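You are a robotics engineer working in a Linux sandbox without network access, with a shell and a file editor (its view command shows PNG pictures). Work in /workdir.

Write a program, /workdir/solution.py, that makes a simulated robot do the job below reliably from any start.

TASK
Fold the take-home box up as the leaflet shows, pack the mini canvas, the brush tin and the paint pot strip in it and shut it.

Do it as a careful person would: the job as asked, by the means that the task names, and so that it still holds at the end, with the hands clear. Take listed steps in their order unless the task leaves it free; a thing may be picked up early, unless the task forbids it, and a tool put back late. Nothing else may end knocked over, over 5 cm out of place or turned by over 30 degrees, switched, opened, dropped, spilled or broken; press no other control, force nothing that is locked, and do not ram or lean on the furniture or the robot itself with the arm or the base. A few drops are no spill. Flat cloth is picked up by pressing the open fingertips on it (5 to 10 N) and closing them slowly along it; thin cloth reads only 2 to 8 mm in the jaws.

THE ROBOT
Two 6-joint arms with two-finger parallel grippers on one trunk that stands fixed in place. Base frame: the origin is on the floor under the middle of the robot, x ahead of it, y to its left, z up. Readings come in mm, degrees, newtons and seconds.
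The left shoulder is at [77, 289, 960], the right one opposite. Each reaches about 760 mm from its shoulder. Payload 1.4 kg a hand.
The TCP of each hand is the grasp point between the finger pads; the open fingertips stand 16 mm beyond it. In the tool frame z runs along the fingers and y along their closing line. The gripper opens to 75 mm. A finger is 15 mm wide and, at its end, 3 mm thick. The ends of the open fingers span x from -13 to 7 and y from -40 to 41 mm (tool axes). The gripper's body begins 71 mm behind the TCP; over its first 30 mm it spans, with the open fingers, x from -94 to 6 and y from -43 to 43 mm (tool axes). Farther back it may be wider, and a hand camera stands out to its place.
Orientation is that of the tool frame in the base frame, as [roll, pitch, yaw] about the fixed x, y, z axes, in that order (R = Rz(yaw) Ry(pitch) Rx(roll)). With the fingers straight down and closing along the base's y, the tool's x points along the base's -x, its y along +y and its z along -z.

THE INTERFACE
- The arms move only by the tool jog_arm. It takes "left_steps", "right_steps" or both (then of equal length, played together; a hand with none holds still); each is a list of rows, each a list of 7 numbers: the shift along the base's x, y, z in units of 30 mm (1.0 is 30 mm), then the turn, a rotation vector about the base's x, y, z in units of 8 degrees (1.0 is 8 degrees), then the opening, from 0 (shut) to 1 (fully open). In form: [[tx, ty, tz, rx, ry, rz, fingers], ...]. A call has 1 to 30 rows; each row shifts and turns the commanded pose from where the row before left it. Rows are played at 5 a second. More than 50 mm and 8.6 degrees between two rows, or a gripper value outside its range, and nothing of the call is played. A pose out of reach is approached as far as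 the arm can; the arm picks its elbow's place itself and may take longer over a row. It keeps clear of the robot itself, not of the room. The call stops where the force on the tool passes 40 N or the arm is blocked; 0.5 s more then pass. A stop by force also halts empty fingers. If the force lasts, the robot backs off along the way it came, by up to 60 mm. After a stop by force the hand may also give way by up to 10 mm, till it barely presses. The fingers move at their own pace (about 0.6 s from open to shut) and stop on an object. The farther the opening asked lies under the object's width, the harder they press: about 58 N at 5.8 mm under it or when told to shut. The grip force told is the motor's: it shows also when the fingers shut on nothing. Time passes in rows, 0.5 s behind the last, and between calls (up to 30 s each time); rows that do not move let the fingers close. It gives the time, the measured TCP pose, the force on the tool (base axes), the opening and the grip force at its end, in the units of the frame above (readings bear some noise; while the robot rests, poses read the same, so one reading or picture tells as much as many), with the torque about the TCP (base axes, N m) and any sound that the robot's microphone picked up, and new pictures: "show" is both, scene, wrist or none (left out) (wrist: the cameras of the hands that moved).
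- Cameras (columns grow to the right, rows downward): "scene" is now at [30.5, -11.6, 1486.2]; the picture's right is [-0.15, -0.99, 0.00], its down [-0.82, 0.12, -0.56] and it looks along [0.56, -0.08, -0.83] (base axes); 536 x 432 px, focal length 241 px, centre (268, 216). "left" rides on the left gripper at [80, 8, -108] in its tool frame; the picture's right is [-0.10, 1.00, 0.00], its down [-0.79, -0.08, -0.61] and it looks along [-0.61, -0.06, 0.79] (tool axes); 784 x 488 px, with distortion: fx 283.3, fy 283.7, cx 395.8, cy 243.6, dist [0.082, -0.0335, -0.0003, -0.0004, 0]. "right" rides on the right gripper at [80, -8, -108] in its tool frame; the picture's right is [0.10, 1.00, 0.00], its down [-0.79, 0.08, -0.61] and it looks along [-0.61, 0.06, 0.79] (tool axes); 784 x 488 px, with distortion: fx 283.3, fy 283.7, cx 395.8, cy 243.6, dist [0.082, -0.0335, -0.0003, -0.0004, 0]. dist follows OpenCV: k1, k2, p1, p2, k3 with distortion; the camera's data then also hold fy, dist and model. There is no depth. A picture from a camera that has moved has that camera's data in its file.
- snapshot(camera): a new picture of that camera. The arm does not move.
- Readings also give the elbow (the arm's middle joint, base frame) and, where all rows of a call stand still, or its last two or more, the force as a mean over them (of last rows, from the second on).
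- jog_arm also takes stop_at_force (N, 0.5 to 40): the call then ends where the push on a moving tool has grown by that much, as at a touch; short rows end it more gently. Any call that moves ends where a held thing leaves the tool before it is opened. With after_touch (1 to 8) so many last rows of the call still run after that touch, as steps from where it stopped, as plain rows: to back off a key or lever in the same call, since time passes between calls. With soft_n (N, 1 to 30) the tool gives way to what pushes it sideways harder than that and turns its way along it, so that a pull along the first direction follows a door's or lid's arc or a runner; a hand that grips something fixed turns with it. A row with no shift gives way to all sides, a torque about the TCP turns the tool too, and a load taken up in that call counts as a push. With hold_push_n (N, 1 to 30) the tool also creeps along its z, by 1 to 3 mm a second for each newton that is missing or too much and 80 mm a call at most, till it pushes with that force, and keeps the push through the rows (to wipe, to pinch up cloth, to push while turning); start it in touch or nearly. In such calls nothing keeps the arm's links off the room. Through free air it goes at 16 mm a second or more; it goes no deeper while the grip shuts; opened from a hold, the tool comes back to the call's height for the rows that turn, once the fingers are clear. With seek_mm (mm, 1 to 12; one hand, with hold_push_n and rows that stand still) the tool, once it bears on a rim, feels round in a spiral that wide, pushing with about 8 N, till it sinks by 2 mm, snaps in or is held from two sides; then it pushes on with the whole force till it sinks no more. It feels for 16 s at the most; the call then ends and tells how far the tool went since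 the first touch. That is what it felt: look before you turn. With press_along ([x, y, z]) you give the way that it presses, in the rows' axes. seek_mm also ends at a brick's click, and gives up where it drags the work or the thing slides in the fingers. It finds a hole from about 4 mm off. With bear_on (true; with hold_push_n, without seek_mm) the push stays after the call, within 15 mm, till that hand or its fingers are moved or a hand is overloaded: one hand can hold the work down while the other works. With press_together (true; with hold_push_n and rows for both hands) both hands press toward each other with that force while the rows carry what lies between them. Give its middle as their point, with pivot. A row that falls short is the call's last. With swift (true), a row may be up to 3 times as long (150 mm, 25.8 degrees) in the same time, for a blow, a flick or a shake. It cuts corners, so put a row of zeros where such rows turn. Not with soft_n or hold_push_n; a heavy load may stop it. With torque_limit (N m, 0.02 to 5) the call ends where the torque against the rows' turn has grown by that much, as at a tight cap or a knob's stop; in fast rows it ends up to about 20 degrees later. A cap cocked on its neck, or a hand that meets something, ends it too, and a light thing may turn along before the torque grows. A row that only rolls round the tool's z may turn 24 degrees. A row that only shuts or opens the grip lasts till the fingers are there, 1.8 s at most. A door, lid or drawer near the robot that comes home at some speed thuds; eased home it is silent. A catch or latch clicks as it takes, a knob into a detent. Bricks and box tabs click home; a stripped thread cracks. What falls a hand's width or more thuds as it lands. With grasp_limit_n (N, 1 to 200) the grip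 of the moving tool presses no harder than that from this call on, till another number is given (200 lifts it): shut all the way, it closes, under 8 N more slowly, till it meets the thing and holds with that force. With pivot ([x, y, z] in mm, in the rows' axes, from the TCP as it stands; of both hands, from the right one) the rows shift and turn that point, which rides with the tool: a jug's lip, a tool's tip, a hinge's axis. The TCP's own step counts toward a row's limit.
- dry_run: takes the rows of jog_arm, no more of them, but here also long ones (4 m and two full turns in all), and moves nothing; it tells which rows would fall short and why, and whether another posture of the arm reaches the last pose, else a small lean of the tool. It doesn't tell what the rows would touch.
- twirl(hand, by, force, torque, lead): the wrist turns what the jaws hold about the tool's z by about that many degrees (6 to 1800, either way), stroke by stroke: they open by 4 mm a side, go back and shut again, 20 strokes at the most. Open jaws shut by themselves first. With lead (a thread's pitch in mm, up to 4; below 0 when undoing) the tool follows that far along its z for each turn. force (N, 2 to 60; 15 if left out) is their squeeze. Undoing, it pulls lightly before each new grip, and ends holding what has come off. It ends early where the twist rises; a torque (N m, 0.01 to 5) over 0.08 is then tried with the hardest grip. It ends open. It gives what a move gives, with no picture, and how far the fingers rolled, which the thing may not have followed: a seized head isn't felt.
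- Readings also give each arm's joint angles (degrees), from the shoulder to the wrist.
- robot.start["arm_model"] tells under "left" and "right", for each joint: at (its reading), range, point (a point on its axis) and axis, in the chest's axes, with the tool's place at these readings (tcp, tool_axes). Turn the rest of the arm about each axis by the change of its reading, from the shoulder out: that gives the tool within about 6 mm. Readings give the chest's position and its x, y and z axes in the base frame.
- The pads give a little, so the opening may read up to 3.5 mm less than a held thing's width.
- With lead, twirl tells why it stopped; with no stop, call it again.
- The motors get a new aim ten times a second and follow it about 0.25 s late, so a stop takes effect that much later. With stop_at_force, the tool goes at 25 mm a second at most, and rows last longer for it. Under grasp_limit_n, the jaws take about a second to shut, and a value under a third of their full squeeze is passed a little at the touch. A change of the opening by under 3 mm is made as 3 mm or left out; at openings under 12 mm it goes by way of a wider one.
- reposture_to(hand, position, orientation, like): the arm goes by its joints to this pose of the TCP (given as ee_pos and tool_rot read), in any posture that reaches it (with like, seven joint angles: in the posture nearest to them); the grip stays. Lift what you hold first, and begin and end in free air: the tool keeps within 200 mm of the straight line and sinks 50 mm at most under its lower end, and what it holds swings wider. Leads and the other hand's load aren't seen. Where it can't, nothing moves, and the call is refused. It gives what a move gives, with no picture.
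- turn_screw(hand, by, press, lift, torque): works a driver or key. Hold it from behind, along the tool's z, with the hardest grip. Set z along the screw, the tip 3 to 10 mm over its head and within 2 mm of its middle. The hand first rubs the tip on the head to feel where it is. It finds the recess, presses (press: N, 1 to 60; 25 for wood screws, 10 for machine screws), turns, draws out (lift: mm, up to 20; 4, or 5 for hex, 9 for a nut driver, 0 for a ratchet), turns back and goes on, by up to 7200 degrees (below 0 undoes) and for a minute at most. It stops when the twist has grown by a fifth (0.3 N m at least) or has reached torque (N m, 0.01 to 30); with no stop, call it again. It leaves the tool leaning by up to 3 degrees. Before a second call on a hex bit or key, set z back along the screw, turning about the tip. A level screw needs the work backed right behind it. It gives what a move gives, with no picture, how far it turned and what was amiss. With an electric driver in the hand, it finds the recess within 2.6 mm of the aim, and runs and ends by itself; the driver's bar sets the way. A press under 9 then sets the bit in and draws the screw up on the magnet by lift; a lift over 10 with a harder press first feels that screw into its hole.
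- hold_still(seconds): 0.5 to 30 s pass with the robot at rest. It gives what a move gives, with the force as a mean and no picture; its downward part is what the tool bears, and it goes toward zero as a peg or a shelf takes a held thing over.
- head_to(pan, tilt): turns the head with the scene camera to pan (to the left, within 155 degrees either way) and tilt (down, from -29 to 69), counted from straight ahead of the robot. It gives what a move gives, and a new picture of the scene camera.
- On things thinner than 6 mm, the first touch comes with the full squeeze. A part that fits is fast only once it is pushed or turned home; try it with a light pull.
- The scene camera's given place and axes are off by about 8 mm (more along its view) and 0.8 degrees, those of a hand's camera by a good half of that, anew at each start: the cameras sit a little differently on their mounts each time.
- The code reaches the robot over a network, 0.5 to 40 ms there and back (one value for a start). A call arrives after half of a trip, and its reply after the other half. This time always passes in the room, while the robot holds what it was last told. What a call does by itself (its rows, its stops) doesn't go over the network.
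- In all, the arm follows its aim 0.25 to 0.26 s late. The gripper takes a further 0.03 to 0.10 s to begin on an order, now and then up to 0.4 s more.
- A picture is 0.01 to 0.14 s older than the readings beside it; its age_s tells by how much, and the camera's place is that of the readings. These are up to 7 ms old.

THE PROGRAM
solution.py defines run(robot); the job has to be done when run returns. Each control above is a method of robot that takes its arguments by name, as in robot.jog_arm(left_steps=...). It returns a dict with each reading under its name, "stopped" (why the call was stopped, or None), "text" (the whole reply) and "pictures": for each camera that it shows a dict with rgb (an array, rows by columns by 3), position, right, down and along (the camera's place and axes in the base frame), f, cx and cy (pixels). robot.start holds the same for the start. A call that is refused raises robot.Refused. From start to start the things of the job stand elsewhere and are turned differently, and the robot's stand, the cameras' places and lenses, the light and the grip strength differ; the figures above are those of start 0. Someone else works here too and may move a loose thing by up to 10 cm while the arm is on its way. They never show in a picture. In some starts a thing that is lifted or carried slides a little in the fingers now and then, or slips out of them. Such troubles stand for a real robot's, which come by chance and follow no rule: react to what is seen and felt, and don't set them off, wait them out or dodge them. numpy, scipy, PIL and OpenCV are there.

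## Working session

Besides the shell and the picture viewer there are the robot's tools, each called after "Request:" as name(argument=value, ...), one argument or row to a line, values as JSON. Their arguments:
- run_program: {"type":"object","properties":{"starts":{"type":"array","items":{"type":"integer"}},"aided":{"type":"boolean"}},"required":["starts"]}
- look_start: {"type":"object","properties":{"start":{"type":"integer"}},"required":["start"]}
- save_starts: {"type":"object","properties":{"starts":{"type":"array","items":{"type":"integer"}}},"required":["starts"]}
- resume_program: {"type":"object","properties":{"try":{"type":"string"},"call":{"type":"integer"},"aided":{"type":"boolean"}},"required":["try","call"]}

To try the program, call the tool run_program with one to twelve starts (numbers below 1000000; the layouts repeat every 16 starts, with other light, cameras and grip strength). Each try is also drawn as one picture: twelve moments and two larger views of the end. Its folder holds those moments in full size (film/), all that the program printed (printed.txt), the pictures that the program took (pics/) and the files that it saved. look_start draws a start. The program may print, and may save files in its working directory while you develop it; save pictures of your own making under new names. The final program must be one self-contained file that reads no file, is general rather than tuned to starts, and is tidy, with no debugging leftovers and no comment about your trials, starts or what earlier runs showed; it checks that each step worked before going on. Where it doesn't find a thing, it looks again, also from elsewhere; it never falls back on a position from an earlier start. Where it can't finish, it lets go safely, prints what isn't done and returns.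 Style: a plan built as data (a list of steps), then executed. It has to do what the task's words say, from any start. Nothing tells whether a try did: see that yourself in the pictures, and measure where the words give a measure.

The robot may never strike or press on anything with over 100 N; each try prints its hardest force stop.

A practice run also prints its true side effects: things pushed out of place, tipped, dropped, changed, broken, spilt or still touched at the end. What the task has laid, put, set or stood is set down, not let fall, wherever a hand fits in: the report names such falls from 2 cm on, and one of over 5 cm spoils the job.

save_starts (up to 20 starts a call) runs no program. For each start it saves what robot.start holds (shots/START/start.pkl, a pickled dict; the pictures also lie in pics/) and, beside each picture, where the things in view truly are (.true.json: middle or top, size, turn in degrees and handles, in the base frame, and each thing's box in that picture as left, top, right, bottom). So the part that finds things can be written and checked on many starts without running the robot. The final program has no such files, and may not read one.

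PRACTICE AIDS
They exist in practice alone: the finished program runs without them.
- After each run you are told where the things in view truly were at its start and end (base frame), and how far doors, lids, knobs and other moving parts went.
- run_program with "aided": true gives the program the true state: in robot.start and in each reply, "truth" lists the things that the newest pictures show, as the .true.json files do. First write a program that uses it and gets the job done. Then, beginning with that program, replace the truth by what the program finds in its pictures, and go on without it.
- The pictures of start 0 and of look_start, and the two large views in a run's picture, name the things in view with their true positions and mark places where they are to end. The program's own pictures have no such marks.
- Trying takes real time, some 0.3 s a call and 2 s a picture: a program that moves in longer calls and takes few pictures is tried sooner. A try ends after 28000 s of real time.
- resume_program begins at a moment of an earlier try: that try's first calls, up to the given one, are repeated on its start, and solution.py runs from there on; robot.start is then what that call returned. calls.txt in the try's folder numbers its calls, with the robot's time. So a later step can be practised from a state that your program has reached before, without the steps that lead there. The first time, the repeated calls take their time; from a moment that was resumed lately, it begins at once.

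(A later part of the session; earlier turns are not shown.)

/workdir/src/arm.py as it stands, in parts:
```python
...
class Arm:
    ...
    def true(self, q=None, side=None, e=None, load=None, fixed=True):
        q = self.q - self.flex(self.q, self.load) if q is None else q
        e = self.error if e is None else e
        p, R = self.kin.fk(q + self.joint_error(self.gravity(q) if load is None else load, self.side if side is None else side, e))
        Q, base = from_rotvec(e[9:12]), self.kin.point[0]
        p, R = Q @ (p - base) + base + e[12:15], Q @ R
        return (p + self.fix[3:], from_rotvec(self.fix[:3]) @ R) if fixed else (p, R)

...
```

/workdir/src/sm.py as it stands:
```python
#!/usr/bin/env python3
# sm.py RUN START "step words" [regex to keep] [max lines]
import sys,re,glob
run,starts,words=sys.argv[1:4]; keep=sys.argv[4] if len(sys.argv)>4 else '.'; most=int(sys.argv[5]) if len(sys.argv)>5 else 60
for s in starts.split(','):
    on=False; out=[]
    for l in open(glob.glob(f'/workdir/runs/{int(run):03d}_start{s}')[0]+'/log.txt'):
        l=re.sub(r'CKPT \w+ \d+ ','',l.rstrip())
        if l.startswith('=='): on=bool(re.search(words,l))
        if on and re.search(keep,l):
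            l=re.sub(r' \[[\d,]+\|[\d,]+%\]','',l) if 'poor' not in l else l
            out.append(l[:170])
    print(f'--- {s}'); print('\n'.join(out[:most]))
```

```bash
cd /workdir/runs; ../src/sm.py 82 2,3,9,12 "front wall up" '^\d+ (up|open|curl|low|shut|iron|look|bear)|!|TROU' 19 | cut -c1-140
```

```text
--- 2
470 up l 19,-93,55 e=0,4,8/2,0,-1 F=4,-5,12 g=0.0/45 sideN=79 fearN=88 fearF=88 front=81 top=52
472 open l 19,-80,65 e=1,0,-2/0,1,-0 F=0,-2,-3 g=50.8/0 front=84 top=43
474 curl 60 l 18,-69,64 e=0,5,2/1,0,-0 F=2,-4,2 g=50.6/0 fearN=100 fearF=100 front=92 top=46 inner=4
476 curl 75 l 17,-68,59 e=-0,5,2/1,0,-0 F=2,-2,3 g=47.8/1 sideN=81 fearN=103 fearF=103 top=59 inner=7
478 curl 90 l 18,-66,56 e=-0,5,4/2,-0,-0 F=3,-2,6 g=47.8/2 sideN=83 sideF=83 fearN=106 fearF=106 top=64 inner=14
480 curl 100 l 15,-81,28 e=-3,-8,-20/-2,0,-0 F=1,1,4 g=45.3/2 sideN=90 sideF=91 fearN=89 fearF=90 front=87 top=84 inner=54
482 curl 110 l 15,-90,18 e=-3,-16,-25/-4,0,0 F=2,0,5 g=45.3/2 sideF=90 front=89 top=96 inner=64
484 curl 120 l 16,-87,16 e=-2,-13,-22/-3,0,0 F=2,-0,6 g=41.4/2
486 curl 130 l 16,-86,15 e=-2,-10,-17/-3,0,0 F=3,-1,4 g=37.7/2
488 curl 145 l 16,-83,15 e=-1,-4,-13/-1,0,0 F=2,-1,3 g=32.0/1
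490 curl 160 l 16,-80,14 e=-2,2,-11/-0,1,0 F=-3,7,-2 g=24.2/2
493 low l 17,-80,15 e=-1,1,-3/0,0,0 F=-2,3,-1 g=27.4/0 inner=62
500 shut l 16,-86,16 e=-2,1,-4/0,0,0 F=-5,6,0 g=8.7/31 sideN=88 sideF=88 top=70 inner=110
   ! 502  heard: click, click
502 ironed l 17,-86,3 e=-1,2,-9/0,0,0 F=-1,1,22 g=9.2/9 top=83 inner=97 box=412,-148,731,184,0
515 look off=2.8,0.2,-0.1 bearF:98/94 top:90/83 inner:90/97
522 bear l 1,-76,57 e=1,1,3/0,0,0 F=2,-1,16 g=74.8/0 front=90
--- 3
412 up l 18,-96,47 e=0,1,1/-0,0,-0 F=1,-3,-3 g=0.0/38 sideN=77 sideF=78 fearN=88 fearF=88 front=83
414 open l 18,-80,66 e=-0,-0,-1/-0,0,0 F=-0,-3,-1 g=50.9/1 fearN=89 front=84 top=44
416 curl 60 l 17,-70,66 e=-1,5,4/2,0,-0 F=2,-3,1 g=50.7/0 fearN=101 fearF=100 front=92 inner=6
418 curl 75 l 17,-68,59 e=-1,4,2/1,1,-0 F=2,-3,5 g=47.9/1 sideN=81 sideF=81 fearN=105 fearF=105 top=59
420 curl 90 l 17,-68,57 e=-1,3,5/1,0,0 F=3,-2,7 g=45.5/3 sideN=83 sideF=83 fearN=107 fearF=106 top=66 inner=13
422 curl 100 l 15,-75,42 e=-3,-3,-6/-1,0,1 F=2,2,7 g=45.4/3 sideN=92 sideF=91 fearN=98 fearF=95 front=86 top=86 inner=26
424 curl 110 l 16,-90,17 e=-2,-16,-25/-5,0,1 F=-0,4,4 g=42.9/2 sideN=90 fearN=90 fearF=90 front=89 top=95 inner=65
426 curl 120 l 17,-89,15 e=-1,-14,-23/-4,0,0 F=1,3,5 g=42.9/2
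428 curl 130 l 17,-87,15 e=-1,-11,-18/-3,0,0 F=3,-0,4 g=38.2/2
430 curl 145 l 18,-84,14 e=-0,-5,-14/-2,0,0 F=3,-1,2 g=31.5/2
432 curl 160 l 17,-81,15 e=-0,2,-11/-1,1,0 F=-1,6,-2 g=24.2/3
434 low l 17,-80,14 e=-1,1,-4/-0,1,0 F=-3,3,1 g=27.3/1 inner=63
441 shut l 18,-86,17 e=-0,1,-3/0,0,0 F=-4,7,-4 g=8.8/26 sideN=88 sideF=88 top=72 inner=108
   ! 443  heard: click, click
443 ironed l 19,-87,1 e=1,1,-11/-0,0,0 F=-1,4,20 g=9.2/10 top=82 inner=98
455 look off=3.6,1.4,0.6 top:90/82 inner:90/97
463 bear l -0,-77,56 e=-0,0,3/1,-0,0 F=-1,1,15 g=74.2/0 inner=97
--- 9
656 up l 27,-101,35 e=9,-3,-11/-2,-2,-0 F=-0,-3,-3 g=0.0/41 fearN=84 fearF=86 front=70 box=387,-176,731,183,0
658 open l 18,-79,67 e=-0,1,-0/0,1,-0 F=-0,-2,-2 g=50.7/1 sideN=77 fearN=88 fearF=88 front=83 top=45
660 curl 60 l 17,-69,67 e=-1,6,5/1,1,-1 F=2,-2,1 g=50.7/0 fearN=99 fearF=96 front=89 top=50 inner=3
662 curl 75 l 16,-66,63 e=-2,6,6/2,0,-1 F=2,-3,4 g=47.6/0 sideN=78 fearN=104 fearF=99 front=92 top=52 inner=11
664 curl 90 l 17,-65,59 e=-1,6,7/2,-0,-0 F=3,-2,6 g=47.9/2 sideN=81 sideF=83 fearN=106 top=56 inner=23
666 curl 100 l 15,-76,35 e=-3,-3,-13/-1,1,0 F=2,2,4 g=45.2/3 sideN=88 sideF=88 fearN=89 fearF=89 front=86 top=70 inner=59
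668 curl 110 l 17,-91,17 e=-1,-17,-26/-5,0,0 F=2,1,4 g=45.2/2 front=89 top=83 inner=82
670 curl 120 l 17,-89,15 e=-1,-14,-23/-4,0,0 F=2,1,5 g=41.5/2
672 curl 130 l 17,-87,15 e=-1,-12,-18/-3,0,0 F=3,-1,4 g=37.7/2 inner=84
674 curl 145 l 17,-85,14 e=-1,-6,-14/-2,0,0 F=2,-1,3 g=32.0/1 top=82
676 curl 160 l 17,-82,13 e=-1,1,-12/-1,1,0 F=-2,6,-1 g=24.1/2 inner=85
681 low l 18,-81,14 e=0,-0,-4/-0,0,0 F=-4,7,-2 g=27.5/1 top=80 inner=84
688 shut l 18,-84,21 e=-0,4,1/1,0,0 F=-3,7,-0 g=8.8/29 top=72 inner=108
690 ironed l 18,-83,1 e=-0,5,-11/1,0,-0 F=1,3,20 g=9.5/10 top=79 inner=102
699 shut l 17,-84,24 e=-1,4,4/1,0,-0 F=-4,7,-0 g=8.8/39 inner=103
701 ironed l 19,-84,21 e=1,4,9/1,-0,-0 F=-1,3,26 g=8.8/38
   ! 702 stopped in row 4 (left hand): the force on the tool passed its limit a
715 look off=2.0,-0.6,0.2 fearF:86/90 bearF:99/95 top:51/78 inner:124/102
   ! 722  heard: click, click
--- 12
487 up l 16,-95,52 e=-2,2,5/1,1,-0 F=-0,-2,-1 g=0.0/43 sideN=78 sideF=79 fearN=88 fearF=88 front=84
489 open l 14,-76,73 e=-4,3,6/1,1,-0 F=-1,-4,-1 g=50.7/1 fearN=95 fearF=95 front=90 top=40
491 curl 60 l 17,-69,70 e=-1,6,8/2,1,-1 F=1,-5,3 g=50.7/0 fearN=101 fearF=101 front=92 top=44
493 curl 75 l 16,-66,66 e=-2,6,9/2,1,-1 F=3,-3,5 g=47.6/0 sideN=80 fearN=104 fearF=104 top=54 inner=4
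495 curl 90 l 17,-65,61 e=-1,6,10/2,0,-0 F=1,-2,7 g=47.9/1 sideN=82 sideF=82 fearN=107 fearF=107 top=64 inner=10
497 curl 100 l 17,-79,55 e=-1,-7,7/-2,0,0 F=0,0,12 g=45.1/2 sideN=89 sideF=89 fearN=88 fearF=88 front=75 top=89 inner=14
499 curl 110 l 17,-80,54 e=-1,-7,12/-1,0,0 F=0,1,16 g=45.1/1 top=91
501 curl 120 l 17,-81,54 e=-1,-8,16/-1,-0,0 F=1,1,17 g=41.7/4 sideN=90 sideF=90 top=92
503 curl 130 l 17,-82,54 e=-1,-7,21/-1,-0,0 F=1,-0,14 g=38.1/3
505 curl 145 l 17,-82,54 e=-1,-4,26/0,-0,0 F=1,-3,14 g=32.5/2
507 curl 160 l 14,-83,54 e=-3,-1,28/1,1,1 F=-1,3,9 g=23.8/3 top=95 inner=9
512 low l 18,-83,52 e=0,-2,34/1,0,0 F=-2,-2,29 g=26.6/0
519 shut l 16,-84,53 e=-2,3,33/2,1,-0 F=-1,1,12 g=0.0/25 fearN=97 fearF=97 front=84 inner=2
   ! 521 stopped in row 13 (left hand): the arm was blocked (hand on something
522 ironed l 16,-80,54 e=0,-0,1/0,-0,-0 F=-0,-1,6 g=0.0/25 fearN=102 fearF=102 front=89 top=94
   ! 523 stopped in row 13 (left hand): the arm was blocked (hand on something
532 shut l 15,-79,51 e=-3,8,31/2,2,-0 F=-1,2,14 g=0.0/1 sideN=92 sideF=91 fearN=104 fearF=104 front=91
   ! 534 stopped in row 10 (left hand): the arm was blocked (hand on something
535 ironed l 16,-78,54 e=0,0,1/0,-0,0 F=-1,0,6 g=0.0/1 sideF=90 fearN=102 fearF=90 top=94
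```

```bash
cd /workdir/runs; ../src/sm.py 82 6,10,11 "front wall up" '^\d+ (up|open|curl|low|shut|iron|look|bear)|!|TROU' 15 | cut -c1-140;  ../src/sm.py 82 2,3,5,6,9,10,11,12,14 "wall top" '^\d+ (up|look)|!|TROU' 15 | cut -c1-140
```

```text
--- 6
410 up l 26,-102,30 e=8,-5,-16/-3,-2,0 F=2,-1,-3 g=0.0/40 sideF=80 fearN=84 fearF=86 front=72
412 open l 17,-80,67 e=-1,1,-1/-0,0,0 F=0,-3,-3 g=50.8/1 sideN=76 fearN=91 fearF=89 front=86
414 curl 60 l 18,-70,66 e=-0,5,4/2,1,-0 F=2,-3,1 g=50.6/0 fearN=102 fearF=100 front=92 top=46 inner=5
416 curl 75 l 17,-68,60 e=-1,5,4/1,0,-1 F=4,-3,3 g=47.7/1 sideN=80 sideF=81 fearN=107 fearF=105 top=58 inner=7
418 curl 90 l 18,-68,60 e=0,3,9/1,-0,-0 F=2,-2,8 g=47.7/1 sideN=82 fearN=108 fearF=106 top=60 inner=14
420 curl 100 l 17,-69,52 e=-1,3,4/1,0,0 F=2,-1,9 g=45.1/2 sideN=86 sideF=86 top=65 inner=28
422 curl 110 l 18,-94,17 e=1,-20,-26/-6,0,1 F=-1,4,4 g=42.9/2 sideN=88 sideF=89 fearN=90 fearF=90 front=89 top=80 inner=87
424 curl 120 l 19,-93,13 e=1,-18,-25/-5,0,0 F=3,0,5 g=42.9/2
426 curl 130 l 19,-90,12 e=1,-14,-21/-4,-0,0 F=3,-1,3 g=38.1/2
428 curl 145 l 18,-87,11 e=0,-8,-17/-3,-0,0 F=3,-2,1 g=32.3/1 top=79 inner=90
430 curl 160 l 16,-84,21 e=-2,-2,-5/-1,1,0 F=-2,5,0 g=25.1/1 top=73
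435 low l 21,-83,10 e=3,-2,-8/-0,-0,-0 F=-1,3,2 g=24.9/1 inner=94
442 shut l 21,-88,15 e=2,-0,-5/-0,-1,0 F=2,2,-0 g=8.8/34 front=90 top=70 inner=111
444 ironed l 21,-86,13 e=3,2,1/-0,-1,0 F=1,1,22 g=8.8/34
453 shut l 17,-88,16 e=-1,0,-4/0,0,1 F=-4,6,-0 g=8.8/35 top=72 inner=109
--- 10
542 up l 18,-105,25 e=-0,-8,-21/-4,-1,2 F=-2,1,-3 g=0.0/40 sideF=78 fearF=86 front=57 box=380,-177,731,185,0
544 open l 13,-79,67 e=-4,1,-0/-0,1,1 F=-0,-2,-2 g=50.3/1 fearN=93 fearF=90 front=85 top=44
546 curl 60 l 16,-70,67 e=-2,5,5/2,1,-0 F=2,-4,1 g=50.3/0 fearN=103 fearF=99 front=90 top=50
548 curl 75 l 16,-67,61 e=-2,6,4/2,0,-0 F=2,-3,4 g=47.7/0 sideN=77 sideF=81 fearN=110 fearF=104 top=60 inner=6
550 curl 90 l 17,-66,61 e=-1,6,9/1,-1,0 F=2,-2,8 g=47.7/2 sideN=79 sideF=82 fearN=115 fearF=107 front=92 top=61 inner=12
552 curl 100 l 17,-64,58 e=-1,7,10/2,-1,0 F=1,1,11 g=45.1/3 sideN=82 sideF=84 fearN=118 top=66 inner=16
554 curl 110 l 16,-67,48 e=-2,4,5/1,-1,0 F=1,2,13 g=45.1/4 sideN=92 sideF=89 fearN=119 fearF=106 front=88 top=78 inner=22
556 curl 120 l 17,-67,47 e=-1,5,10/2,-1,0 F=1,1,14 g=43.7/13 top=77 inner=26
558 curl 130 l 17,-68,47 e=-1,6,14/2,-1,0 F=1,-1,12 g=40.3/15 sideF=88 fearN=118 fearF=102 top=67 inner=38
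560 curl 145 l 17,-70,46 e=-1,7,18/3,-1,0 F=1,-2,12 g=34.8/16 sideF=83 fearN=115 fearF=94 front=90 top=44 inner=67
562 curl 160 l 15,-75,46 e=-3,6,21/3,-0,1 F=1,2,5 g=27.4/17 fearN=105 fearF=89 front=89 top=22 inner=99
567 low l 17,-73,43 e=-1,7,25/2,-0,0 F=1,-2,26 g=27.8/8 fearN=103 top=32 inner=92
   ! 568 stopped in row 10 (left hand): the held thing left the tool; the comma
574 shut l 14,-83,40 e=-4,5,20/1,1,1 F=-2,5,5 g=8.5/31 sideN=88 sideF=88 fearN=90 front=90 top=58 inner=120
576 ironed l 15,-83,1 e=-3,4,-11/1,0,1 F=-1,3,22 g=9.6/4 top=74 inner=106
--- 11
586 up l 23,-105,26 e=5,-7,-19/-4,-2,1 F=-2,1,-2 g=0.0/41 sideN=78 sideF=80 fearN=84 fearF=86 front=63
588 open l 14,-80,66 e=-3,0,-1/-0,1,0 F=0,-3,-2 g=51.3/1 fearN=88 fearF=88 front=84 top=42
590 curl 60 l 16,-70,68 e=-2,5,6/2,1,-0 F=2,-4,2 g=51.0/0 fearN=100 fearF=99 front=92 top=44 inner=5
592 curl 75 l 16,-68,62 e=-2,5,5/1,1,-0 F=4,-4,4 g=48.4/1 sideN=80 fearN=105 fearF=105 top=56 inner=7
594 curl 90 l 16,-69,60 e=-2,2,9/1,-0,0 F=3,-4,7 g=45.5/1 sideN=82 sideF=82 fearN=107 fearF=107 top=61 inner=14
596 curl 100 l 16,-71,53 e=-2,0,5/0,0,0 F=3,-1,11 g=45.8/2 sideN=85 sideF=85 top=58 inner=35
598 curl 110 l 16,-72,50 e=-2,-0,7/0,0,0 F=0,2,13 g=43.1/2 fearN=104 fearF=104 top=50 inner=52
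600 curl 120 l 18,-91,5 e=-0,-16,-32/-5,0,0 F=1,4,4 g=40.5/2 sideN=89 sideF=89 fearN=90 fearF=90 front=89 top=88 inner=76
600 TROUBLE the left hand cannot reach [382. -86. 779.] [48. 85. 10. 84. 87. 50.]
612 look off=1.4,-1.8,0.4 front:44/52 top:36/49 inner:17/42
637 up l 17,-99,48 e=-1,-2,1/-0,0,0 F=3,-4,2 g=0.0/41 fearN=92 fearF=88 front=82 top=45
639 open l 18,-79,60 e=-0,-2,-4/-0,0,0 F=-1,-3,-2 g=49.9/1 fearN=89 front=84 top=43 inner=38
641 curl 60 l 17,-74,61 e=-1,1,-1/0,-0,0 F=2,-5,1 g=49.7/1 fearN=95 fearF=92 front=88
643 curl 75 l 17,-76,54 e=-1,-3,-3/-0,0,0 F=3,-4,2 g=46.9/0 fearN=89 fearF=88 front=85 inner=46
645 curl 90 l 17,-75,49 e=-1,-4,-3/-1,-0,0 F=2,-2,5 g=47.1/0 sideN=82 fearN=93 fearF=92 front=89 top=40 inner=61
--- 2
398 look off=2.8,1.7,0.8  box=413,-144,731,184,0
419 look off=6.6,-0.1,-0.9 fearF:79/83 sideN=80 front=2 lid=2 box=412,-147,739,184,4
435 up l 10,-146,49 e=-8,3,6/1,2,0 F=0,-2,2 g=0.0/45 top=76 inner=11
444 look off=2.7,1.5,0.1  top=41 inner=1
--- 3
358 look off=6.4,0.6,-0.1 front:7/3 sideN=79 front=3 box=382,-159,738,179,3
376 up l 15,-147,48 e=-3,2,6/1,1,-0 F=0,-2,1 g=0.0/38 top=76 inner=11
385 look off=4.2,1.1,-0.4  top=41 inner=1
--- 5
352 look off=1.3,1.7,0.1 sideN:70/73
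374 look off=4.7,0.7,-1.0 front:8/2 sideN=74 front=2 lid=2 box=376,-171,739,181,4
391 up l 17,-148,45 e=-1,0,3/0,-0,0 F=3,-3,2 g=0.0/36 top=75
400 look off=2.3,1.1,-0.4  top=41 inner=1 lid=0
--- 6
358 look off=8.1,-0.2,-0.1 fearN:78/82 fearF:78/84 front:6/2 sideN=78 front=2 top=2 box=397,-168,739,180,4
375 up l 15,-149,47 e=-3,0,4/1,0,0 F=-1,-3,1 g=0.0/40 fearF=82 top=75
384 look off=4.7,1.0,0.2 bearF:98/93 sideF=81 top=41 inner=1
--- 9
585 look off=2.3,-0.1,0.3
606 look off=5.6,-1.4,-0.6  sideN=78 front=3 top=2 inner=1 lid=2 box=383,-168,739,183,4
622 up l 17,-149,46 e=-1,0,3/1,-0,-0 F=-0,-2,2 g=0.0/41 top=74
631 look off=2.1,-0.3,0.6 fearN:89/83 sideF=81 top=41 inner=1
--- 10
465 look off=5.3,1.6,-0.2 bearF:99/94 box=377,-169,731,185,0
487 look off=7.6,-0.1,-0.2 sideN:70/74 fearF:80/84 front:8/3 sideN=74 front=3 top=2 lid=2 box=378,-174,739,184,4
504 up l 17,-149,45 e=-1,0,2/0,-0,-0 F=2,-4,1 g=0.0/40 top=77 inner=10
513 look off=5.3,0.8,-0.4 sideN:70/73 sideF=80 top=43 inner=1
--- 11
533 look off=2.4,-3.4,-0.6 sideF:74/80 fearF:79/84 bearF:89/94 front:12/3
551 up l 15,-147,46 e=-3,1,4/0,0,0 F=-1,-4,1 g=0.0/42 top=70 inner=12
560 look off=-0.6,-1.9,0.2  top=38 inner=1 lid=0
--- 12
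413 look off=2.8,2.1,0.3  front=0 box=369,-160,731,179,0
434 look off=5.5,0.5,-0.4 fearF:79/83 front:6/2 sideN=80 front=2 top=2 inner=1 box=365,-170,737,179,3
449 up l 16,-147,47 e=-2,1,4/1,0,-0 F=1,-2,1 g=0.0/43 top=78
458 look off=3.3,1.5,0.5  top=42 inner=1
--- 14
481 look off=0.5,0.5,1.0  box=415,-152,731,182,0
493 look off=1.0,0.5,0.7 fearF:80/84 box=408,-137,731,183,0
514 look off=3.8,-0.1,0.2 fearF:80/84 front:7/3 sideN=79 front=3 top=2 lid=2 box=407,-144,738,182,3
529 up l 13,-146,47 e=-5,3,5/1,1,0 F=0,-3,0 g=0.0/28 top=76
538 look off=1.4,0.7,0.6  sideF=80 top=42 inner=1
```

```bash
cd /workdir/runs; ../src/sm.py 82 6 "front wall up" '^\d+ (up|open|curl|low|shut|iron|look|bear)|!|TROU' 40 | tail -n +17 | cut -c1-140 | head -14; ../src/sm.py 82 12 "front wall up" '^\d+ (up|open|curl|low|shut|iron|look|bear)|!|TROU' 60 | tail -n +21 | cut -c1-130; ../src/sm.py 82 0 "far side" '^\d+ (stroke|top|look|lag)|!|TROU' 200 | cut -c1-130 | awk 'NR<26 || NR>56'
```

```text
455 ironed l 18,-87,14 e=-0,1,2/0,0,1 F=2,-1,22 g=8.8/35
468 look off=4.0,-0.2,0.9 sideN:85/78 fearN:90/84 bearF:98/93 top:49/43 inner:60/64
492 up l 17,-99,47 e=-1,-2,0/0,0,0 F=2,-4,1 g=0.0/38 fearN=106 fearF=88 front=82 top=37 inner=57
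494 open l 18,-107,58 e=-0,-33,14/-5,-1,0 F=2,-13,5 g=43.1/0 sideN=81 fearN=115 fearF=117 front=94 inner=49
496 curl 60 l 18,-107,58 e=-0,-33,14/-6,-1,1 F=-1,-9,9 g=43.3/0 fearN=120
498 curl 75 l 18,-107,57 e=-1,-33,14/-6,-1,0 F=3,-11,10 g=43.3/0 inner=47
500 curl 90 l 17,-106,58 e=-1,-32,14/-6,-1,0 F=-4,-2,14 g=43.6/0 sideF=80
   ! 501 stopped in row 3 (left hand): the force on the tool passed its limit a
503 curl 100 l 17,-116,56 e=-0,-1,0/-0,0,-0 F=2,-3,0 g=44.0/0 fearN=104 fearF=101 front=90 inner=50
505 curl 110 l 17,-112,54 e=-1,-38,12/-7,-1,0 F=-3,-0,22 g=43.8/0
507 curl 120 l 25,-139,11 e=7,-62,-27/-14,-3,-0 F=0,-3,7 g=40.3/0 sideF=81 fearN=101 fearF=99 front=92 top=40
509 curl 130 l 26,-138,10 e=7,-59,-23/-14,-3,1 F=4,-8,4 g=36.7/0 fearF=97
511 curl 145 l 18,-125,7 e=-1,-44,-21/-10,-1,1 F=6,-13,4 g=30.8/0 fearN=100 fearF=100 box=403,-172,731,179,0
513 curl 160 l 12,-113,19 e=-6,-29,-7/-6,1,-0 F=-5,1,2 g=23.3/0 fearN=96 fearF=96
   ! 536 stopped in row 11 (left hand): the arm was blocked (hand on something
549 look off=3.0,0.9,-0.3 sideN:88/79 top:48/57 inner:10/2 sideN=79 sideF=81 fearN=85 fearF=85 front=52 top=57 box=365,-190,732,18
   ! 557 stopped in row 5 (left hand): the force on the tool passed its limit a
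   ! 559 stopped in row 7 (left hand): the force on the tool passed its limit a
575 up l 18,-99,47 e=-0,-2,0/1,0,-0 F=2,-3,2 g=0.0/0 fearN=88 fearF=88 front=82
577 open l 16,-77,59 e=-2,-1,-4/1,0,0 F=-0,-3,-2 g=49.8/0 fearN=94 fearF=93 front=85 top=60
579 curl 60 l 17,-75,57 e=-1,0,-5/0,0,-0 F=2,-4,3 g=49.8/1 fearN=97 fearF=95 front=87
581 curl 75 l 17,-72,50 e=-1,1,-7/1,-0,-0 F=2,-3,5 g=47.0/1 sideN=84 sideF=85 fearN=105 fearF=103 front=91 top=71 inner=8
583 curl 90 l 18,-74,41 e=-1,-3,-11/0,-1,0 F=2,-1,8 g=47.0/1 sideN=92 sideF=91 fearN=103 fearF=101 top=89 inner=14
585 curl 100 l 17,-75,43 e=-2,-4,-5/1,-1,0 F=1,1,13 g=44.5/2 fearN=102 inner=19
   ! 586 stopped in row 4 (left hand): the force on the tool passed its limit a
588 curl 110 l 17,-90,12 e=-1,3,0/1,-0,0 F=-1,2,1 g=44.2/1 sideN=89 sideF=89 fearN=90 fearF=90 front=89 top=91 inner=68
590 curl 120 l 21,-87,4 e=2,-13,-33/-3,-2,0 F=0,0,7 g=41.7/3 inner=69
592 curl 130 l 20,-87,4 e=1,-11,-29/-3,-1,0 F=1,2,6 g=38.1/2
   ! 593 stopped in row 2 (right hand): the force on the tool passed its limit
595 curl 145 l 19,-84,3 e=-0,1,-0/0,0,0 F=-4,4,2 g=32.2/0
   ! 596 stopped in row 4 (left hand): the held thing left the tool; the comman
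598 curl 160 l 19,-82,3 e=-0,0,-0/0,-0,-0 F=-1,1,-0 g=23.8/7 top=88 inner=76
600 low l 18,-83,17 e=-0,-2,-1/-1,0,-0 F=2,-1,-2 g=24.1/2 top=90 inner=70
607 shut l 17,-89,18 e=-1,-1,-2/1,-0,0 F=1,-1,0 g=8.7/27 top=72 inner=108
   ! 609  heard: click, click
609 ironed l 20,-89,1 e=2,-1,-11/0,-1,-0 F=0,-1,27 g=9.2/8 top=83 inner=98
621 look off=3.2,-0.8,-0.4 bearF:99/94 top:90/82 inner:90/97 box=365,-188,731,180,0
630 bear l 0,-76,56 e=0,1,2/2,-0,-0 F=1,-1,18 g=75.0/0 top=86 inner=93
--- 0
159 look off=-1.2,-2.4,0.4  box=415,-177,731,181,0
159 stroke sideF from -0: [59 56  0  1]
166 top r -97,4,26 e=3,3,-2/0,-0,-1 F=2,-0,16 g=41.3/0
174 look off=-1.8,-2.0,0.8  box=412,-177,731,181,0
174 stroke sideF from -1: [59 56  0  1]
183 top r -90,9,28 e=10,8,1/4,-0,-2 F=6,0,22 g=41.0/0 box=421,-174,731,181,0
191 look off=-1.5,-2.1,0.1  box=430,-172,731,182,0
204 look off=-2.1,-3.1,0.3  box=421,-172,731,182,0
204 stroke sideF from -1: [59 56  0  1]
213 top r -92,7,30 e=8,6,3/4,1,-2 F=11,-1,26 g=43.3/0 box=426,-173,731,182,0
221 look off=-1.6,-2.2,0.8  box=436,-173,731,182,0
228 lag [-9. -3.] box=423,-172,731,183,0
235 look off=-1.6,-2.5,0.4  box=416,-172,731,183,0
235 stroke sideF from -1: [59 56  0  1]
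   ! 238 stopped in row 4 (right hand): the force on the tool passed its limit
242 top r -91,7,29 e=9,6,2/4,-1,-1 F=10,-0,23 g=42.1/0 bearF=1 box=418,-172,731,183,0
250 look off=-1.3,-2.7,0.7  box=426,-171,731,183,0
257 lag [-6. -3.] box=417,-171,731,184,0
264 look off=-1.2,-2.4,0.2  box=411,-173,731,184,0
264 stroke sideF from -1: [59 56  0  1]
273 top r -89,10,30 e=11,9,3/4,0,-1 F=7,1,23 g=40.6/0 fearF=1 box=417,-172,731,183,0
281 look off=-1.1,-2.6,0.7  box=429,-169,731,183,0
287 lag [-7. -3.] box=419,-169,731,183,0
294 look off=-1.2,-2.8,0.1  box=414,-170,731,184,0
460 look off=-2.4,-2.7,0.4  sideF=47 box=428,-170,731,182,0
468 lag [-12.  -3.] box=426,-171,731,182,0
469 lag [-7. -1.] box=422,-172,731,182,0
476 look off=-2.2,-2.5,0.2  box=418,-173,731,182,0
   ! 484 stopped in row 11 (right hand): the held thing left the tool; the comm
   ! 489  heard: thud
499 TROUBLE the box is not to be seen
513 TROUBLE the box has moved
529 TROUBLE the box has moved
545 TROUBLE the box has moved
```

```bash
cd /workdir/runs; ../src/sm.py 82 3,9 "back wall up|shut the lid" '^\d+ (up|grip|over|low|y-|lid|F1|look|bear|stead)|!|TROU' 26 | cut -c1-150
```

```text
--- 3
797 steady l 87,-61,39 e=1,-1,-1/-0,0,0 F=-3,3,5 g=2.4/21
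804 grip r -1,329,24 e=-1,-2,2/-1,0,-0 F=1,1,4 g=2.1/50 flap=54
808 up r -2,78,246 e=-2,-1,4/1,1,1 F=1,2,0 g=2.1/50 back=78 lid=12 flap=46 box=381,-97,732,183,1
819 look off=2.9,1.5,-0.2 top:90/83 inner:90/96 flap:92/52 wingF:124/80 back=32 lid=-0 flap=52
825 bear l 0,-75,56 e=0,1,3/1,-0,-0 F=0,-0,16 g=74.9/0 front=90 top=84 inner=96
843 over r -1,60,95 e=-1,-8,17/-4,-0,-1 F=0,3,9 g=74.8/2 top=85 inner=94 back=91 lid=40 box=379,-98,731,182,0
848 low r 1,54,77 e=0,-8,14/-5,-1,-1 F=0,9,13 g=74.7/0 flap=55 wingF=78 box=374,-71,731,184,0
851 y-112 l 3,-125,57 e=3,-13,-7/-2,-1,0 F=1,-7,-4 g=75.0/0 flap=62
854 y-104 l 4,-123,55 e=4,-18,-8/-3,-2,1 F=0,-9,-1 g=75.0/0 flap=64
857 y-95 l 4,-121,54 e=4,-24,-9/-5,-2,2 F=3,-16,13 g=75.0/0
860 y-86 l 3,-119,54 e=3,-31,-9/-8,-1,2 F=3,-17,15 g=74.7/0
863 y-80 l 3,-118,54 e=3,-36,-9/-8,-1,3 F=9,-22,12 g=75.0/0
865 lid72 r -4,61,81 e=-4,-0,21/-2,1,-0 F=1,11,12 g=74.3/0 flap=63 box=379,-76,731,183,0
867 lid76 r -4,63,84 e=-4,2,25/-1,1,0 F=1,11,15 g=74.2/0 bearN=95 bearF=95
869 lid80 r -4,64,86 e=-4,5,29/-1,1,0 F=1,13,20 g=74.2/0
871 lid84 r -3,64,86 e=-3,7,32/-2,-0,-0 F=2,16,30 g=74.1/0 bearN=97 bearF=97
874 F10 r -1,63,86 e=-1,8,37/-2,-1,-0 F=1,14,35 g=74.2/0 bearN=106 bearF=108 flap=59 wingF=77
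   ! 875 stopped in row 4 (right hand): the force on the tool passed its limit
877 F16 r -3,64,92 e=-0,-0,1/-0,0,-0 F=-0,3,5 g=74.4/0 bearF=105 box=379,-74,731,183,0
885 look off=3.2,1.5,-0.5 top:90/85 inner:90/94 back:48/43 lid:8/19 flap:78/59 wingN:100/94 wingF:125/76
890 bear l -1,-76,57 e=-1,1,4/0,-0,0 F=-1,-2,17 g=74.9/0 top=87 inner=93
911 over r 1,57,99 e=0,-11,20/-6,-1,0 F=1,3,11 g=74.8/2 top=89 inner=90 back=91 lid=40
916 low r -0,45,84 e=-1,-17,21/-7,-1,0 F=1,4,16 g=75.0/2 flap=58 wingF=76 box=371,6,731,184,0
919 y-112 l 0,-125,58 e=0,-12,-6/-2,-0,1 F=-0,-7,-4 g=75.0/0 flap=66
922 y-104 l 1,-116,59 e=1,-12,-5/-2,-1,1 F=-1,-7,-5 g=74.9/0 lid=38 flap=68
925 y-95 l 1,-113,58 e=1,-17,-5/-4,-1,1 F=1,-15,7 g=74.8/0
--- 9
1219 steady l 86,-58,41 e=-0,2,1/0,0,1 F=-0,0,3 g=2.4/19 sideN=90 box=398,-103,731,188,0
1226 grip r -2,332,19 e=-2,1,-1/1,0,0 F=2,-2,0 g=2.0/59
1230 up r 1,79,241 e=1,-3,0/-0,1,0 F=-4,-3,0 g=2.0/59 back=84 lid=10 flap=42
1241 look off=1.8,0.1,0.4 top:90/81 inner:90/98 back=35 lid=-0 flap=51
1249 bear l -2,-74,55 e=-2,3,2/1,1,0 F=-2,-0,16 g=74.8/0 front=90
1269 over r 5,62,77 e=5,-7,-0/-1,-1,0 F=0,1,4 g=75.1/0 back=91 lid=50
1273 low r 5,59,63 e=5,-4,1/-1,-1,0 F=-2,2,3 g=75.1/0 lid=59 box=391,-92,731,189,0
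1276 y-112 l 2,-122,58 e=2,-9,-6/-2,-1,1 F=2,-4,-0 g=75.1/0 flap=61
1279 y-104 l -1,-110,59 e=-1,-6,-5/-1,-0,1 F=2,-4,0 g=75.1/0 lid=56 flap=72 box=393,-92,731,189,0
1282 y-95 l -1,-99,63 e=-1,-4,-1/-1,-0,1 F=-1,-3,-3 g=75.1/0 lid=53 flap=80
1285 y-86 l -1,-90,60 e=-0,-4,-4/-1,-1,1 F=2,-5,-1 g=75.1/0 flap=89
1288 y-80 l 0,-84,63 e=0,-4,-1/-0,-1,1 F=-2,-4,-3 g=75.1/0 lid=50 flap=94
1290 lid72 r 3,61,68 e=3,-1,7/0,0,-0 F=-1,5,7 g=75.1/0 lid=57 flap=109
1292 lid76 r 3,61,68 e=3,1,9/-0,0,0 F=-1,6,10 g=74.8/0 flap=111
1294 lid80 r 4,56,68 e=4,-3,11/-1,0,0 F=2,5,12 g=75.1/0 lid=59 flap=118 box=391,-86,731,190,0
1296 lid84 r 4,57,69 e=3,-1,15/-1,-0,1 F=4,6,13 g=75.1/0
1299 F10 r 3,57,48 e=3,1,-1/1,-1,1 F=2,1,14 g=75.1/1 bearF=93 lid=86 flap=39 box=392,-83,731,188,0
1301 F16 r 3,57,47 e=3,1,-2/1,-1,1 F=-0,0,17 g=75.1/0 flap=35
1309 look off=1.5,-0.8,0.8 top:90/81 inner:90/98
1317 bear l -1,-74,55 e=-1,3,2/1,-0,1 F=-2,-1,16 g=74.8/0
1338 over r 3,59,113 e=3,-9,35/-8,-3,-3 F=3,4,13 g=75.1/0 bearN=131 bearF=136 back=70 lid=57 wingN=94 wingF=89 box=395,-78,731,191,0
1343 low r 4,62,62 e=3,-1,-0/0,-1,0 F=3,2,6 g=75.1/0 bearN=126 bearF=126 back=71 box=378,-31,731,191,0
1346 y-112 l -1,-114,63 e=-1,-2,-1/0,1,-0 F=1,-4,0 g=75.1/0 bearN=96 bearF=106 back=69 flap=66
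1349 y-104 l 0,-106,62 e=0,-2,-2/0,0,0 F=2,-3,1 g=75.1/0 bearF=100
1351 y-95 l 0,-94,63 e=1,1,-1/1,1,-0 F=-1,-1,1 g=75.1/0 bearF=96 back=63 lid=59 box=379,-25,731,191,0
1353 y-86 l 2,-86,62 e=2,0,-2/1,0,-1 F=-1,-0,1 g=75.1/0 flap=59
```

```bash
cd /workdir/runs; cat > /workdir/src/st.py <<'E'
#!/usr/bin/env python3
import sys,re,glob
for d in sorted(glob.glob(f'/workdir/runs/{int(sys.argv[1]):03d}_start*'),key=lambda d:int(d.split('start')[1])):
    L=[l for l in open(d+'/log.txt')]
    out=[];last=None;true={}
    for l in L:
        for k,v in re.findall(r' (\w+)=(-?\d+)(?= |$)',l.rstrip()): true[k]=v
        m=re.search(r'stroke (\w+) from (-?\d+)',l)
        if m:
            if m[1]!=last: out.append('\n  '+m[1]+':'); last=m[1]
            t=true.get(m[1],'0')
            out.append(m[2].replace('-0','0')+('' if abs(int(t)-int(m[2]))<6 else f'({t})'))
    print(d.split('start')[1],' '.join(out).replace('\n  ',' |'))
E
python3 /workdir/src/st.py 82; ../src/sm.py 82 12 "far wing" '^\d+ (top)|!|TROU' 8 | cut -c1-130;  ../src/sm.py 82 9,5,12 "far side up" '^\d+ (top)|!|TROU' 9 | cut -c1-130;  ../src/sm.py 82 11,10 "near side up" '^\d+ (top)|!|TROU' 9 | cut -c1-130
```

```text
0  |sideF: 0 -1 -1 -1 -1 -1 -1 -1 26
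2  |sideF: -1 30  |sideN: 1 11 24 39 67  |flap: -1 4  |wingF: 1 6(0) 7 8(2) 8(2) 8(2) 7 6 8(2) 8 30 41 41(68) 41(68)
3  |sideF: -1 4 32  |sideN: 1 24 37 66  |flap: -1 34  |wingF: 1 5 7 34 65(71)  |wingN: 0 2 4 3 24 83
5  |sideF: 0 1 3 32 35 46  |sideN: 0 28 45
6  |sideF: -1 4 34 40  |sideN: 1 2 27 38
9  |sideF: 0 4 4 4 4 4 3 4 4 4 4 32  |sideN: 1 1 3 4 31 67  |flap: -2 -3 37  |wingF: 1 8(0) 10(0) 9(0) 0 10(0) 11(1) 2 11(1) 27 31(40) 72 85  |wingN: 2 24 79
10  |sideF: -1 3 2 20 34 40  |sideN: 1 3 2 28 27 39 66
11  |sideF: 0 25 29 37  |sideN: 0 2 2 3 1 2 28 28 36 69
12  |sideF: -1 -1 0 6 4 34  |sideN: 1 24 39 66  |flap: -2 35  |wingF: 1 7 8 8 6 31 16 17 17 15 8 5(11) 14 15
14  |sideF: 0 -1 26 31 32 37  |sideN: 1 16 27 38 67
--- 12
695 top r -88,214,17 e=6,-0,-6/-0,-1,1 F=1,-2,13 g=33.6/0 wingF=4 box=358,-157,732,180,0
711 top r -87,213,17 e=7,-2,-6/-0,-1,1 F=1,-2,14 g=33.3/0 box=359,-159,732,181,0
726 top r -85,213,15 e=9,-2,-8/0,-1,0 F=3,-2,16 g=31.1/0 box=361,-158,732,180,0
742 top r -85,214,17 e=9,-1,-6/0,-1,0 F=4,-3,16 g=31.6/0 box=367,-158,732,179,0
771 top r -91,216,22 e=3,1,-1/0,0,0 F=-4,-0,13 g=37.0/12 wingF=59
785 top r -56,214,6 e=4,-1,-3/-0,1,1 F=1,-1,16 g=5.9/0 wingF=13
800 top r -75,215,20 e=4,-0,-2/0,0,1 F=2,-3,18 g=45.4/0 wingF=20 box=355,-158,732,183,0
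814 top r -74,212,19 e=4,-2,-3/-0,-0,0 F=2,-2,17 g=45.4/0 wingF=42 box=350,-157,732,182,0
--- 9
   ! 97 stopped in row 6 (right hand): the held thing left the tool; the comma
98 top r -91,0,18 e=-0,-0,0/0,0,-0 F=3,0,3 g=42.8/0 sideF=6 box=353,-169,731,187,0
115 top r -93,-3,19 e=7,-3,-8/-1,-2,1 F=-1,-2,15 g=42.8/0 box=348,-170,731,188,0
130 top r -94,-5,17 e=7,-5,-10/-1,-2,1 F=-3,-3,14 g=43.2/0 box=353,-161,731,185,0
147 top r -94,-4,17 e=6,-4,-9/-2,-2,1 F=-4,-3,11 g=42.2/0
164 top r -95,-5,17 e=5,-4,-10/-1,-2,1 F=-4,-2,12 g=43.2/0 box=352,-161,731,185,0
179 top r -93,-3,17 e=7,-3,-10/-1,-3,1 F=-2,-3,13 g=42.5/0 box=347,-162,731,185,0
194 top r -94,-4,17 e=7,-3,-10/-1,-2,1 F=-4,-2,11 g=43.2/0 box=344,-163,731,185,0
211 top r -93,-2,17 e=7,-2,-10/-1,-2,0 F=-3,-2,14 g=42.8/0 box=339,-163,731,184,0
--- 5
95 top r -93,-2,20 e=7,-2,-7/0,-2,1 F=-1,-1,15 g=40.6/0 sideF=4 box=365,-168,731,183,0
110 top r -93,-1,22 e=7,-1,-6/1,-1,0 F=0,-2,14 g=41.3/0 sideF=6 box=367,-164,731,183,0
126 top r -90,0,26 e=10,0,-1/-1,-1,-1 F=6,-1,22 g=48.3/15 sideF=64 box=360,-164,731,184,0
139 top r -79,-1,15 e=-6,-1,7/-0,2,-1 F=-1,1,22 g=43.4/8 sideF=68 box=354,-160,731,183,0
153 top r -76,-2,14 e=-4,-2,6/0,1,-0 F=-2,0,21 g=39.9/8 sideF=74 box=340,-158,731,184,0
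167 top r -61,-1,5 e=7,-1,-2/-1,-2,0 F=-6,-1,12 g=17.1/2 sideF=112 box=334,-156,731,183,0
--- 12
133 top r -94,-0,21 e=7,-0,-6/1,-2,0 F=1,-1,15 g=40.9/0 box=355,-157,731,179,0
150 top r -93,-0,22 e=7,-0,-5/1,-1,0 F=-1,-0,16 g=41.2/0 sideF=2 box=355,-156,731,179,0
165 top r -96,-1,22 e=5,-1,-5/0,-1,1 F=-1,-0,15 g=40.9/0 sideF=8 box=358,-154,731,179,0
181 top r -95,1,22 e=5,1,-5/1,-1,0 F=1,-1,16 g=42.3/0 sideF=6 box=353,-151,731,180,0
197 top r -96,0,26 e=5,0,-2/0,0,-0 F=3,-1,19 g=47.9/16 sideF=66 box=349,-148,731,180,0
212 top r -75,1,7 e=-3,1,-1/0,1,0 F=-1,1,19 g=8.1/0 sideF=123 box=349,-146,731,179,0
--- 11
   ! 202  right hand out of reach, approached as far as the arm can: r
202 top r 119,5,-3 e=0,0,0/0,0,0 F=-2,-3,9 g=56.1/2
   ! 237 stopped in row 5 (right hand): the force on the tool passed its limit
241 top r 103,-0,20 e=3,-0,-7/1,-1,-1 F=7,1,17 g=40.7/0 sideF=62 box=382,-192,731,187,0
   ! 243 stopped in row 2 (right hand): the force on the tool passed its limit
244 TROUBLE the right hand cannot reach [ 342. -177.  786.] [ 9. 64. 81. 88. 85. 93.] sideF=64 box=386,-192,731,186,0
   ! 258  right hand out of reach, approached as far as the arm can: r
258 top r 114,-4,-4 e=0,0,0/0,0,0 F=-2,1,15 g=57.2/1 box=387,-189,731,186,0
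   ! 273  right hand out of reach, approached as far as the arm can: r
--- 10
225 top r 107,0,21 e=5,0,-5/-0,0,-0 F=5,-1,12 g=42.9/0 box=380,-169,731,185,0
245 top r 107,1,21 e=4,1,-5/0,0,-1 F=5,1,13 g=42.5/0 box=379,-170,731,185,0
260 top r 108,0,23 e=5,0,-3/-0,-0,-1 F=3,-1,16 g=47.7/15 sideN=53 box=376,-172,731,186,0
   ! 281  right hand out of reach, approached as far as the arm can: r
281 top r 118,5,-2 e=0,0,0/0,0,0 F=3,2,25 g=74.7/0
   ! 292 stopped in row 4 (right hand): the force on the tool passed its limit
320 top r 93,2,23 e=4,2,-0/1,-2,-0 F=9,-1,17 g=48.5/4 sideN=73 box=386,-170,731,184,0
337 top r 74,1,8 e=3,1,-0/1,-2,0 F=7,-1,20 g=13.7/3 sideN=122 box=388,-171,731,185,0
352 top r 63,1,10 e=5,1,-1/1,-2,-0 F=9,-2,18 g=28.9/0 sideN=125
```

```bash
cd /workdir/runs; for d in $(ls -d 0*/ | sort); do f=$d/log.txt; [ -f $f ] || f=$d/printed.txt; n=$(grep -cE 'lid=(8[0-9]|9[0-9])' $f 2>/dev/null); [ "$n" != "0" ] && [ -n "$n" ] && echo "$d $n"; done | tr '\n' ' '; python3 -c "import mujoco" 2>&1 | tail -1
```

```text
068_start3/ 1 070_start3/ 1 072_start3/ 1 075_start3/ 3 082_start9/ 1 
```

```bash
cd /workdir/runs; for r in 068 070 072 075; do f=${r}_start3/log.txt; [ -f $f ] || f=${r}_start3/printed.txt; echo "-- $r"; grep -B3 -A7 -m1 -E 'lid=(8[0-9]|9[0-9])' $f | sed 's/ \[[0-9,]*|[0-9,]*%\]//' | cut -c1-150; done; ls 075_start3
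```

```text
-- 068
598 84,80 r 3.4,119.4,87.9 e=1,-5,-6/-1,-1,-0 F=1,-0,5 g=50.0/0 back=68 lid=20 flap=91
600 82,86 r 3.0,123.1,85.3 e=0,-1,1/-0,-1,-1 F=-0,4,10 g=50.2/1 back=62 lid=27
602 82,92 r 2.7,146.4,58.4 e=1,4,-11/1,-1,-2 F=-0,3,5 g=50.1/0 back=25 lid=70 flap=93 box=372,18,738,-176,4
604 90,90 r 4.6,147.3,40.2 e=6,-8,-15/-1,-2,-0 F=-1,3,8 g=50.1/0 back=18 lid=88 box=364,39,760,-175,18
606 90,90 r 4.2,147.3,38.7 e=5,-8,-17/-1,-2,-0 F=-4,5,18 g=50.2/1 flap=96
609 off r -2.2,166.0,105.4 e=-1,-7,2/-1,0,-0 F=1,1,-2 g=50.0/0 back=35 lid=53 box=364,44,742,-175,6
CKPT s 609
sideN=91 sideF=91 fearN=90 fearF=90 bearN=95 bearF=91 front=90 top=92 inner=87 back=35 lid=53 flap=97 wingN=93 wingF=93 box=364,44,742,-175,6
-- 070
   ! 569 stopped in row 4 (right hand): the force on the tool passed its limit at 40 N (the reading []
574 bent r 2.1,-10.2,143.0 e=-7,-8,6/-2,9,12 F=5,1,3 g=52.0/9 sideN=89 sideF=91 fearN=90 fearF=90 bearN=171 bearF=172 front=89 top=92 inner=87 back=33
577 back r -6.2,160.0,183.8 e=14,-41,50/-13,4,13 F=12,-3,21 g=52.1/10 bearN=102 bearF=103 back=-0 lid=95 flap=-60 wingN=93 wingF=93 box=394,-173,735,1
584 block l 2.8,-98.1,35.3 e=2,-0,-1/-0,-0,0 F=2,-2,2 g=75.0/0 back=3 lid=47 flap=-40 box=387,-105,737,-177,3
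CKPT b 584
586 T42 r 15.0,282.1,49.4 e=14,3,-7/-1,-3,-3 F=0,-0,2 g=50.0/0 back=7 lid=16 flap=-36 box=384,-103,743,-176,7
589 T63 r 1.9,217.1,117.4 e=1,-7,5/-2,-1,-2 F=-1,1,-2 g=50.0/0 lid=26 box=384,-106,733,-176,1
592 T87 r 2.8,136.4,157.4 e=2,-9,5/-3,-0,-2 F=-0,1,-0 g=50.0/0 
595 T112 r 5.9,66.5,157.3 e=5,-7,-3/-2,-2,-2 F=4,1,0 g=50.0/0 
598 T137 r 7.4,6.3,133.7 e=7,-1,-5/-1,-3,-2 F=1,1,1 g=50.0/0 
-- 072
CKPT l 610
612 90,78 r 2.1,-24.9,81.3 e=2,2,-1/-2,-1,-1 F=3,5,11 g=49.8/0 lid=77 flap=122
614 90,82 r 1.8,-24.8,80.0 e=2,4,6/-2,-1,-1 F=4,9,19 g=49.6/0 top=95 inner=84
617 90,90 r 3.8,-22.5,54.6 e=6,-4,-1/-2,-2,-1 F=2,4,12 g=49.8/0 bearN=90 lid=92 flap=102 box=381,-149,731,-173,0
619 90,90 r 4.5,-22.8,54.6 e=5,-5,-1/-2,-2,-1 F=2,5,16 g=49.8/0 bearN=91
621 90,90 r 6.2,-23.6,52.6 e=7,-5,-3/-3,-2,-1 F=3,7,26 g=49.6/0 bearN=97
CKPT m 622
624 off r -0.2,20.1,144.6 e=-3,-4,3/-0,1,-0 F=-1,-0,-1 g=50.0/0 bearN=91 bearF=91 back=77 lid=56 flap=98 box=385,-148,731,-173,0
626 off r -0.2,20.1,144.6 e=-3,-4,3/-0,1,-0 F=-1,-0,-1 g=50.0/0 
CKPT s 626
sideN=91 sideF=91 fearN=90 fearF=90 bearN=91 bearF=91 front=90 top=95 inner=84 back=76 lid=56 flap=98 wingN=92 wingF=93 box=385,-148,731,-173,0
-- 075
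671 lid74 r -1.4,73.3,71.0 e=0,-6,11/-2,0,0 F=1,6,6 g=74.9/0 
673 lid80 r -1.3,72.9,71.4 e=0,-5,15/-2,0,0 F=1,7,10 g=74.9/0 bearF=93 lid=57 flap=123
675 lid84 r -0.2,70.2,66.8 e=0,-6,12/-3,-0,0 F=4,7,16 g=74.9/0 lid=64 flap=118
678 F10 r -2.2,70.1,44.8 e=-1,4,-4/0,-0,-0 F=1,2,13 g=75.0/0 bearN=90 bearF=90 lid=92 flap=88 box=379,-77,731,-174,0
680 F16 r -2.3,70.2,45.3 e=-1,4,-4/1,-0,-0 F=1,1,18 g=75.0/0 
CKPT m 681
683 off r -5.2,70.7,120.6 e=-4,4,0/1,1,0 F=-0,1,-2 g=75.0/0 back=88 lid=94 flap=86
685 off r -5.2,70.7,120.6 e=-4,4,0/1,1,0 F=-0,1,-2 g=75.0/0 
CKPT s 685
sideN=90 sideF=91 fearN=90 fearF=90 bearN=90 bearF=90 front=90 top=92 inner=88 back=88 lid=94 flap=86 wingN=92 wingF=90 box=379,-77,731,-174,0
calls.txt
ck_l.pkl
ck_m.pkl
ck_s.pkl
film
film.png
log.pkl
pics
printed.txt
solution.py
```

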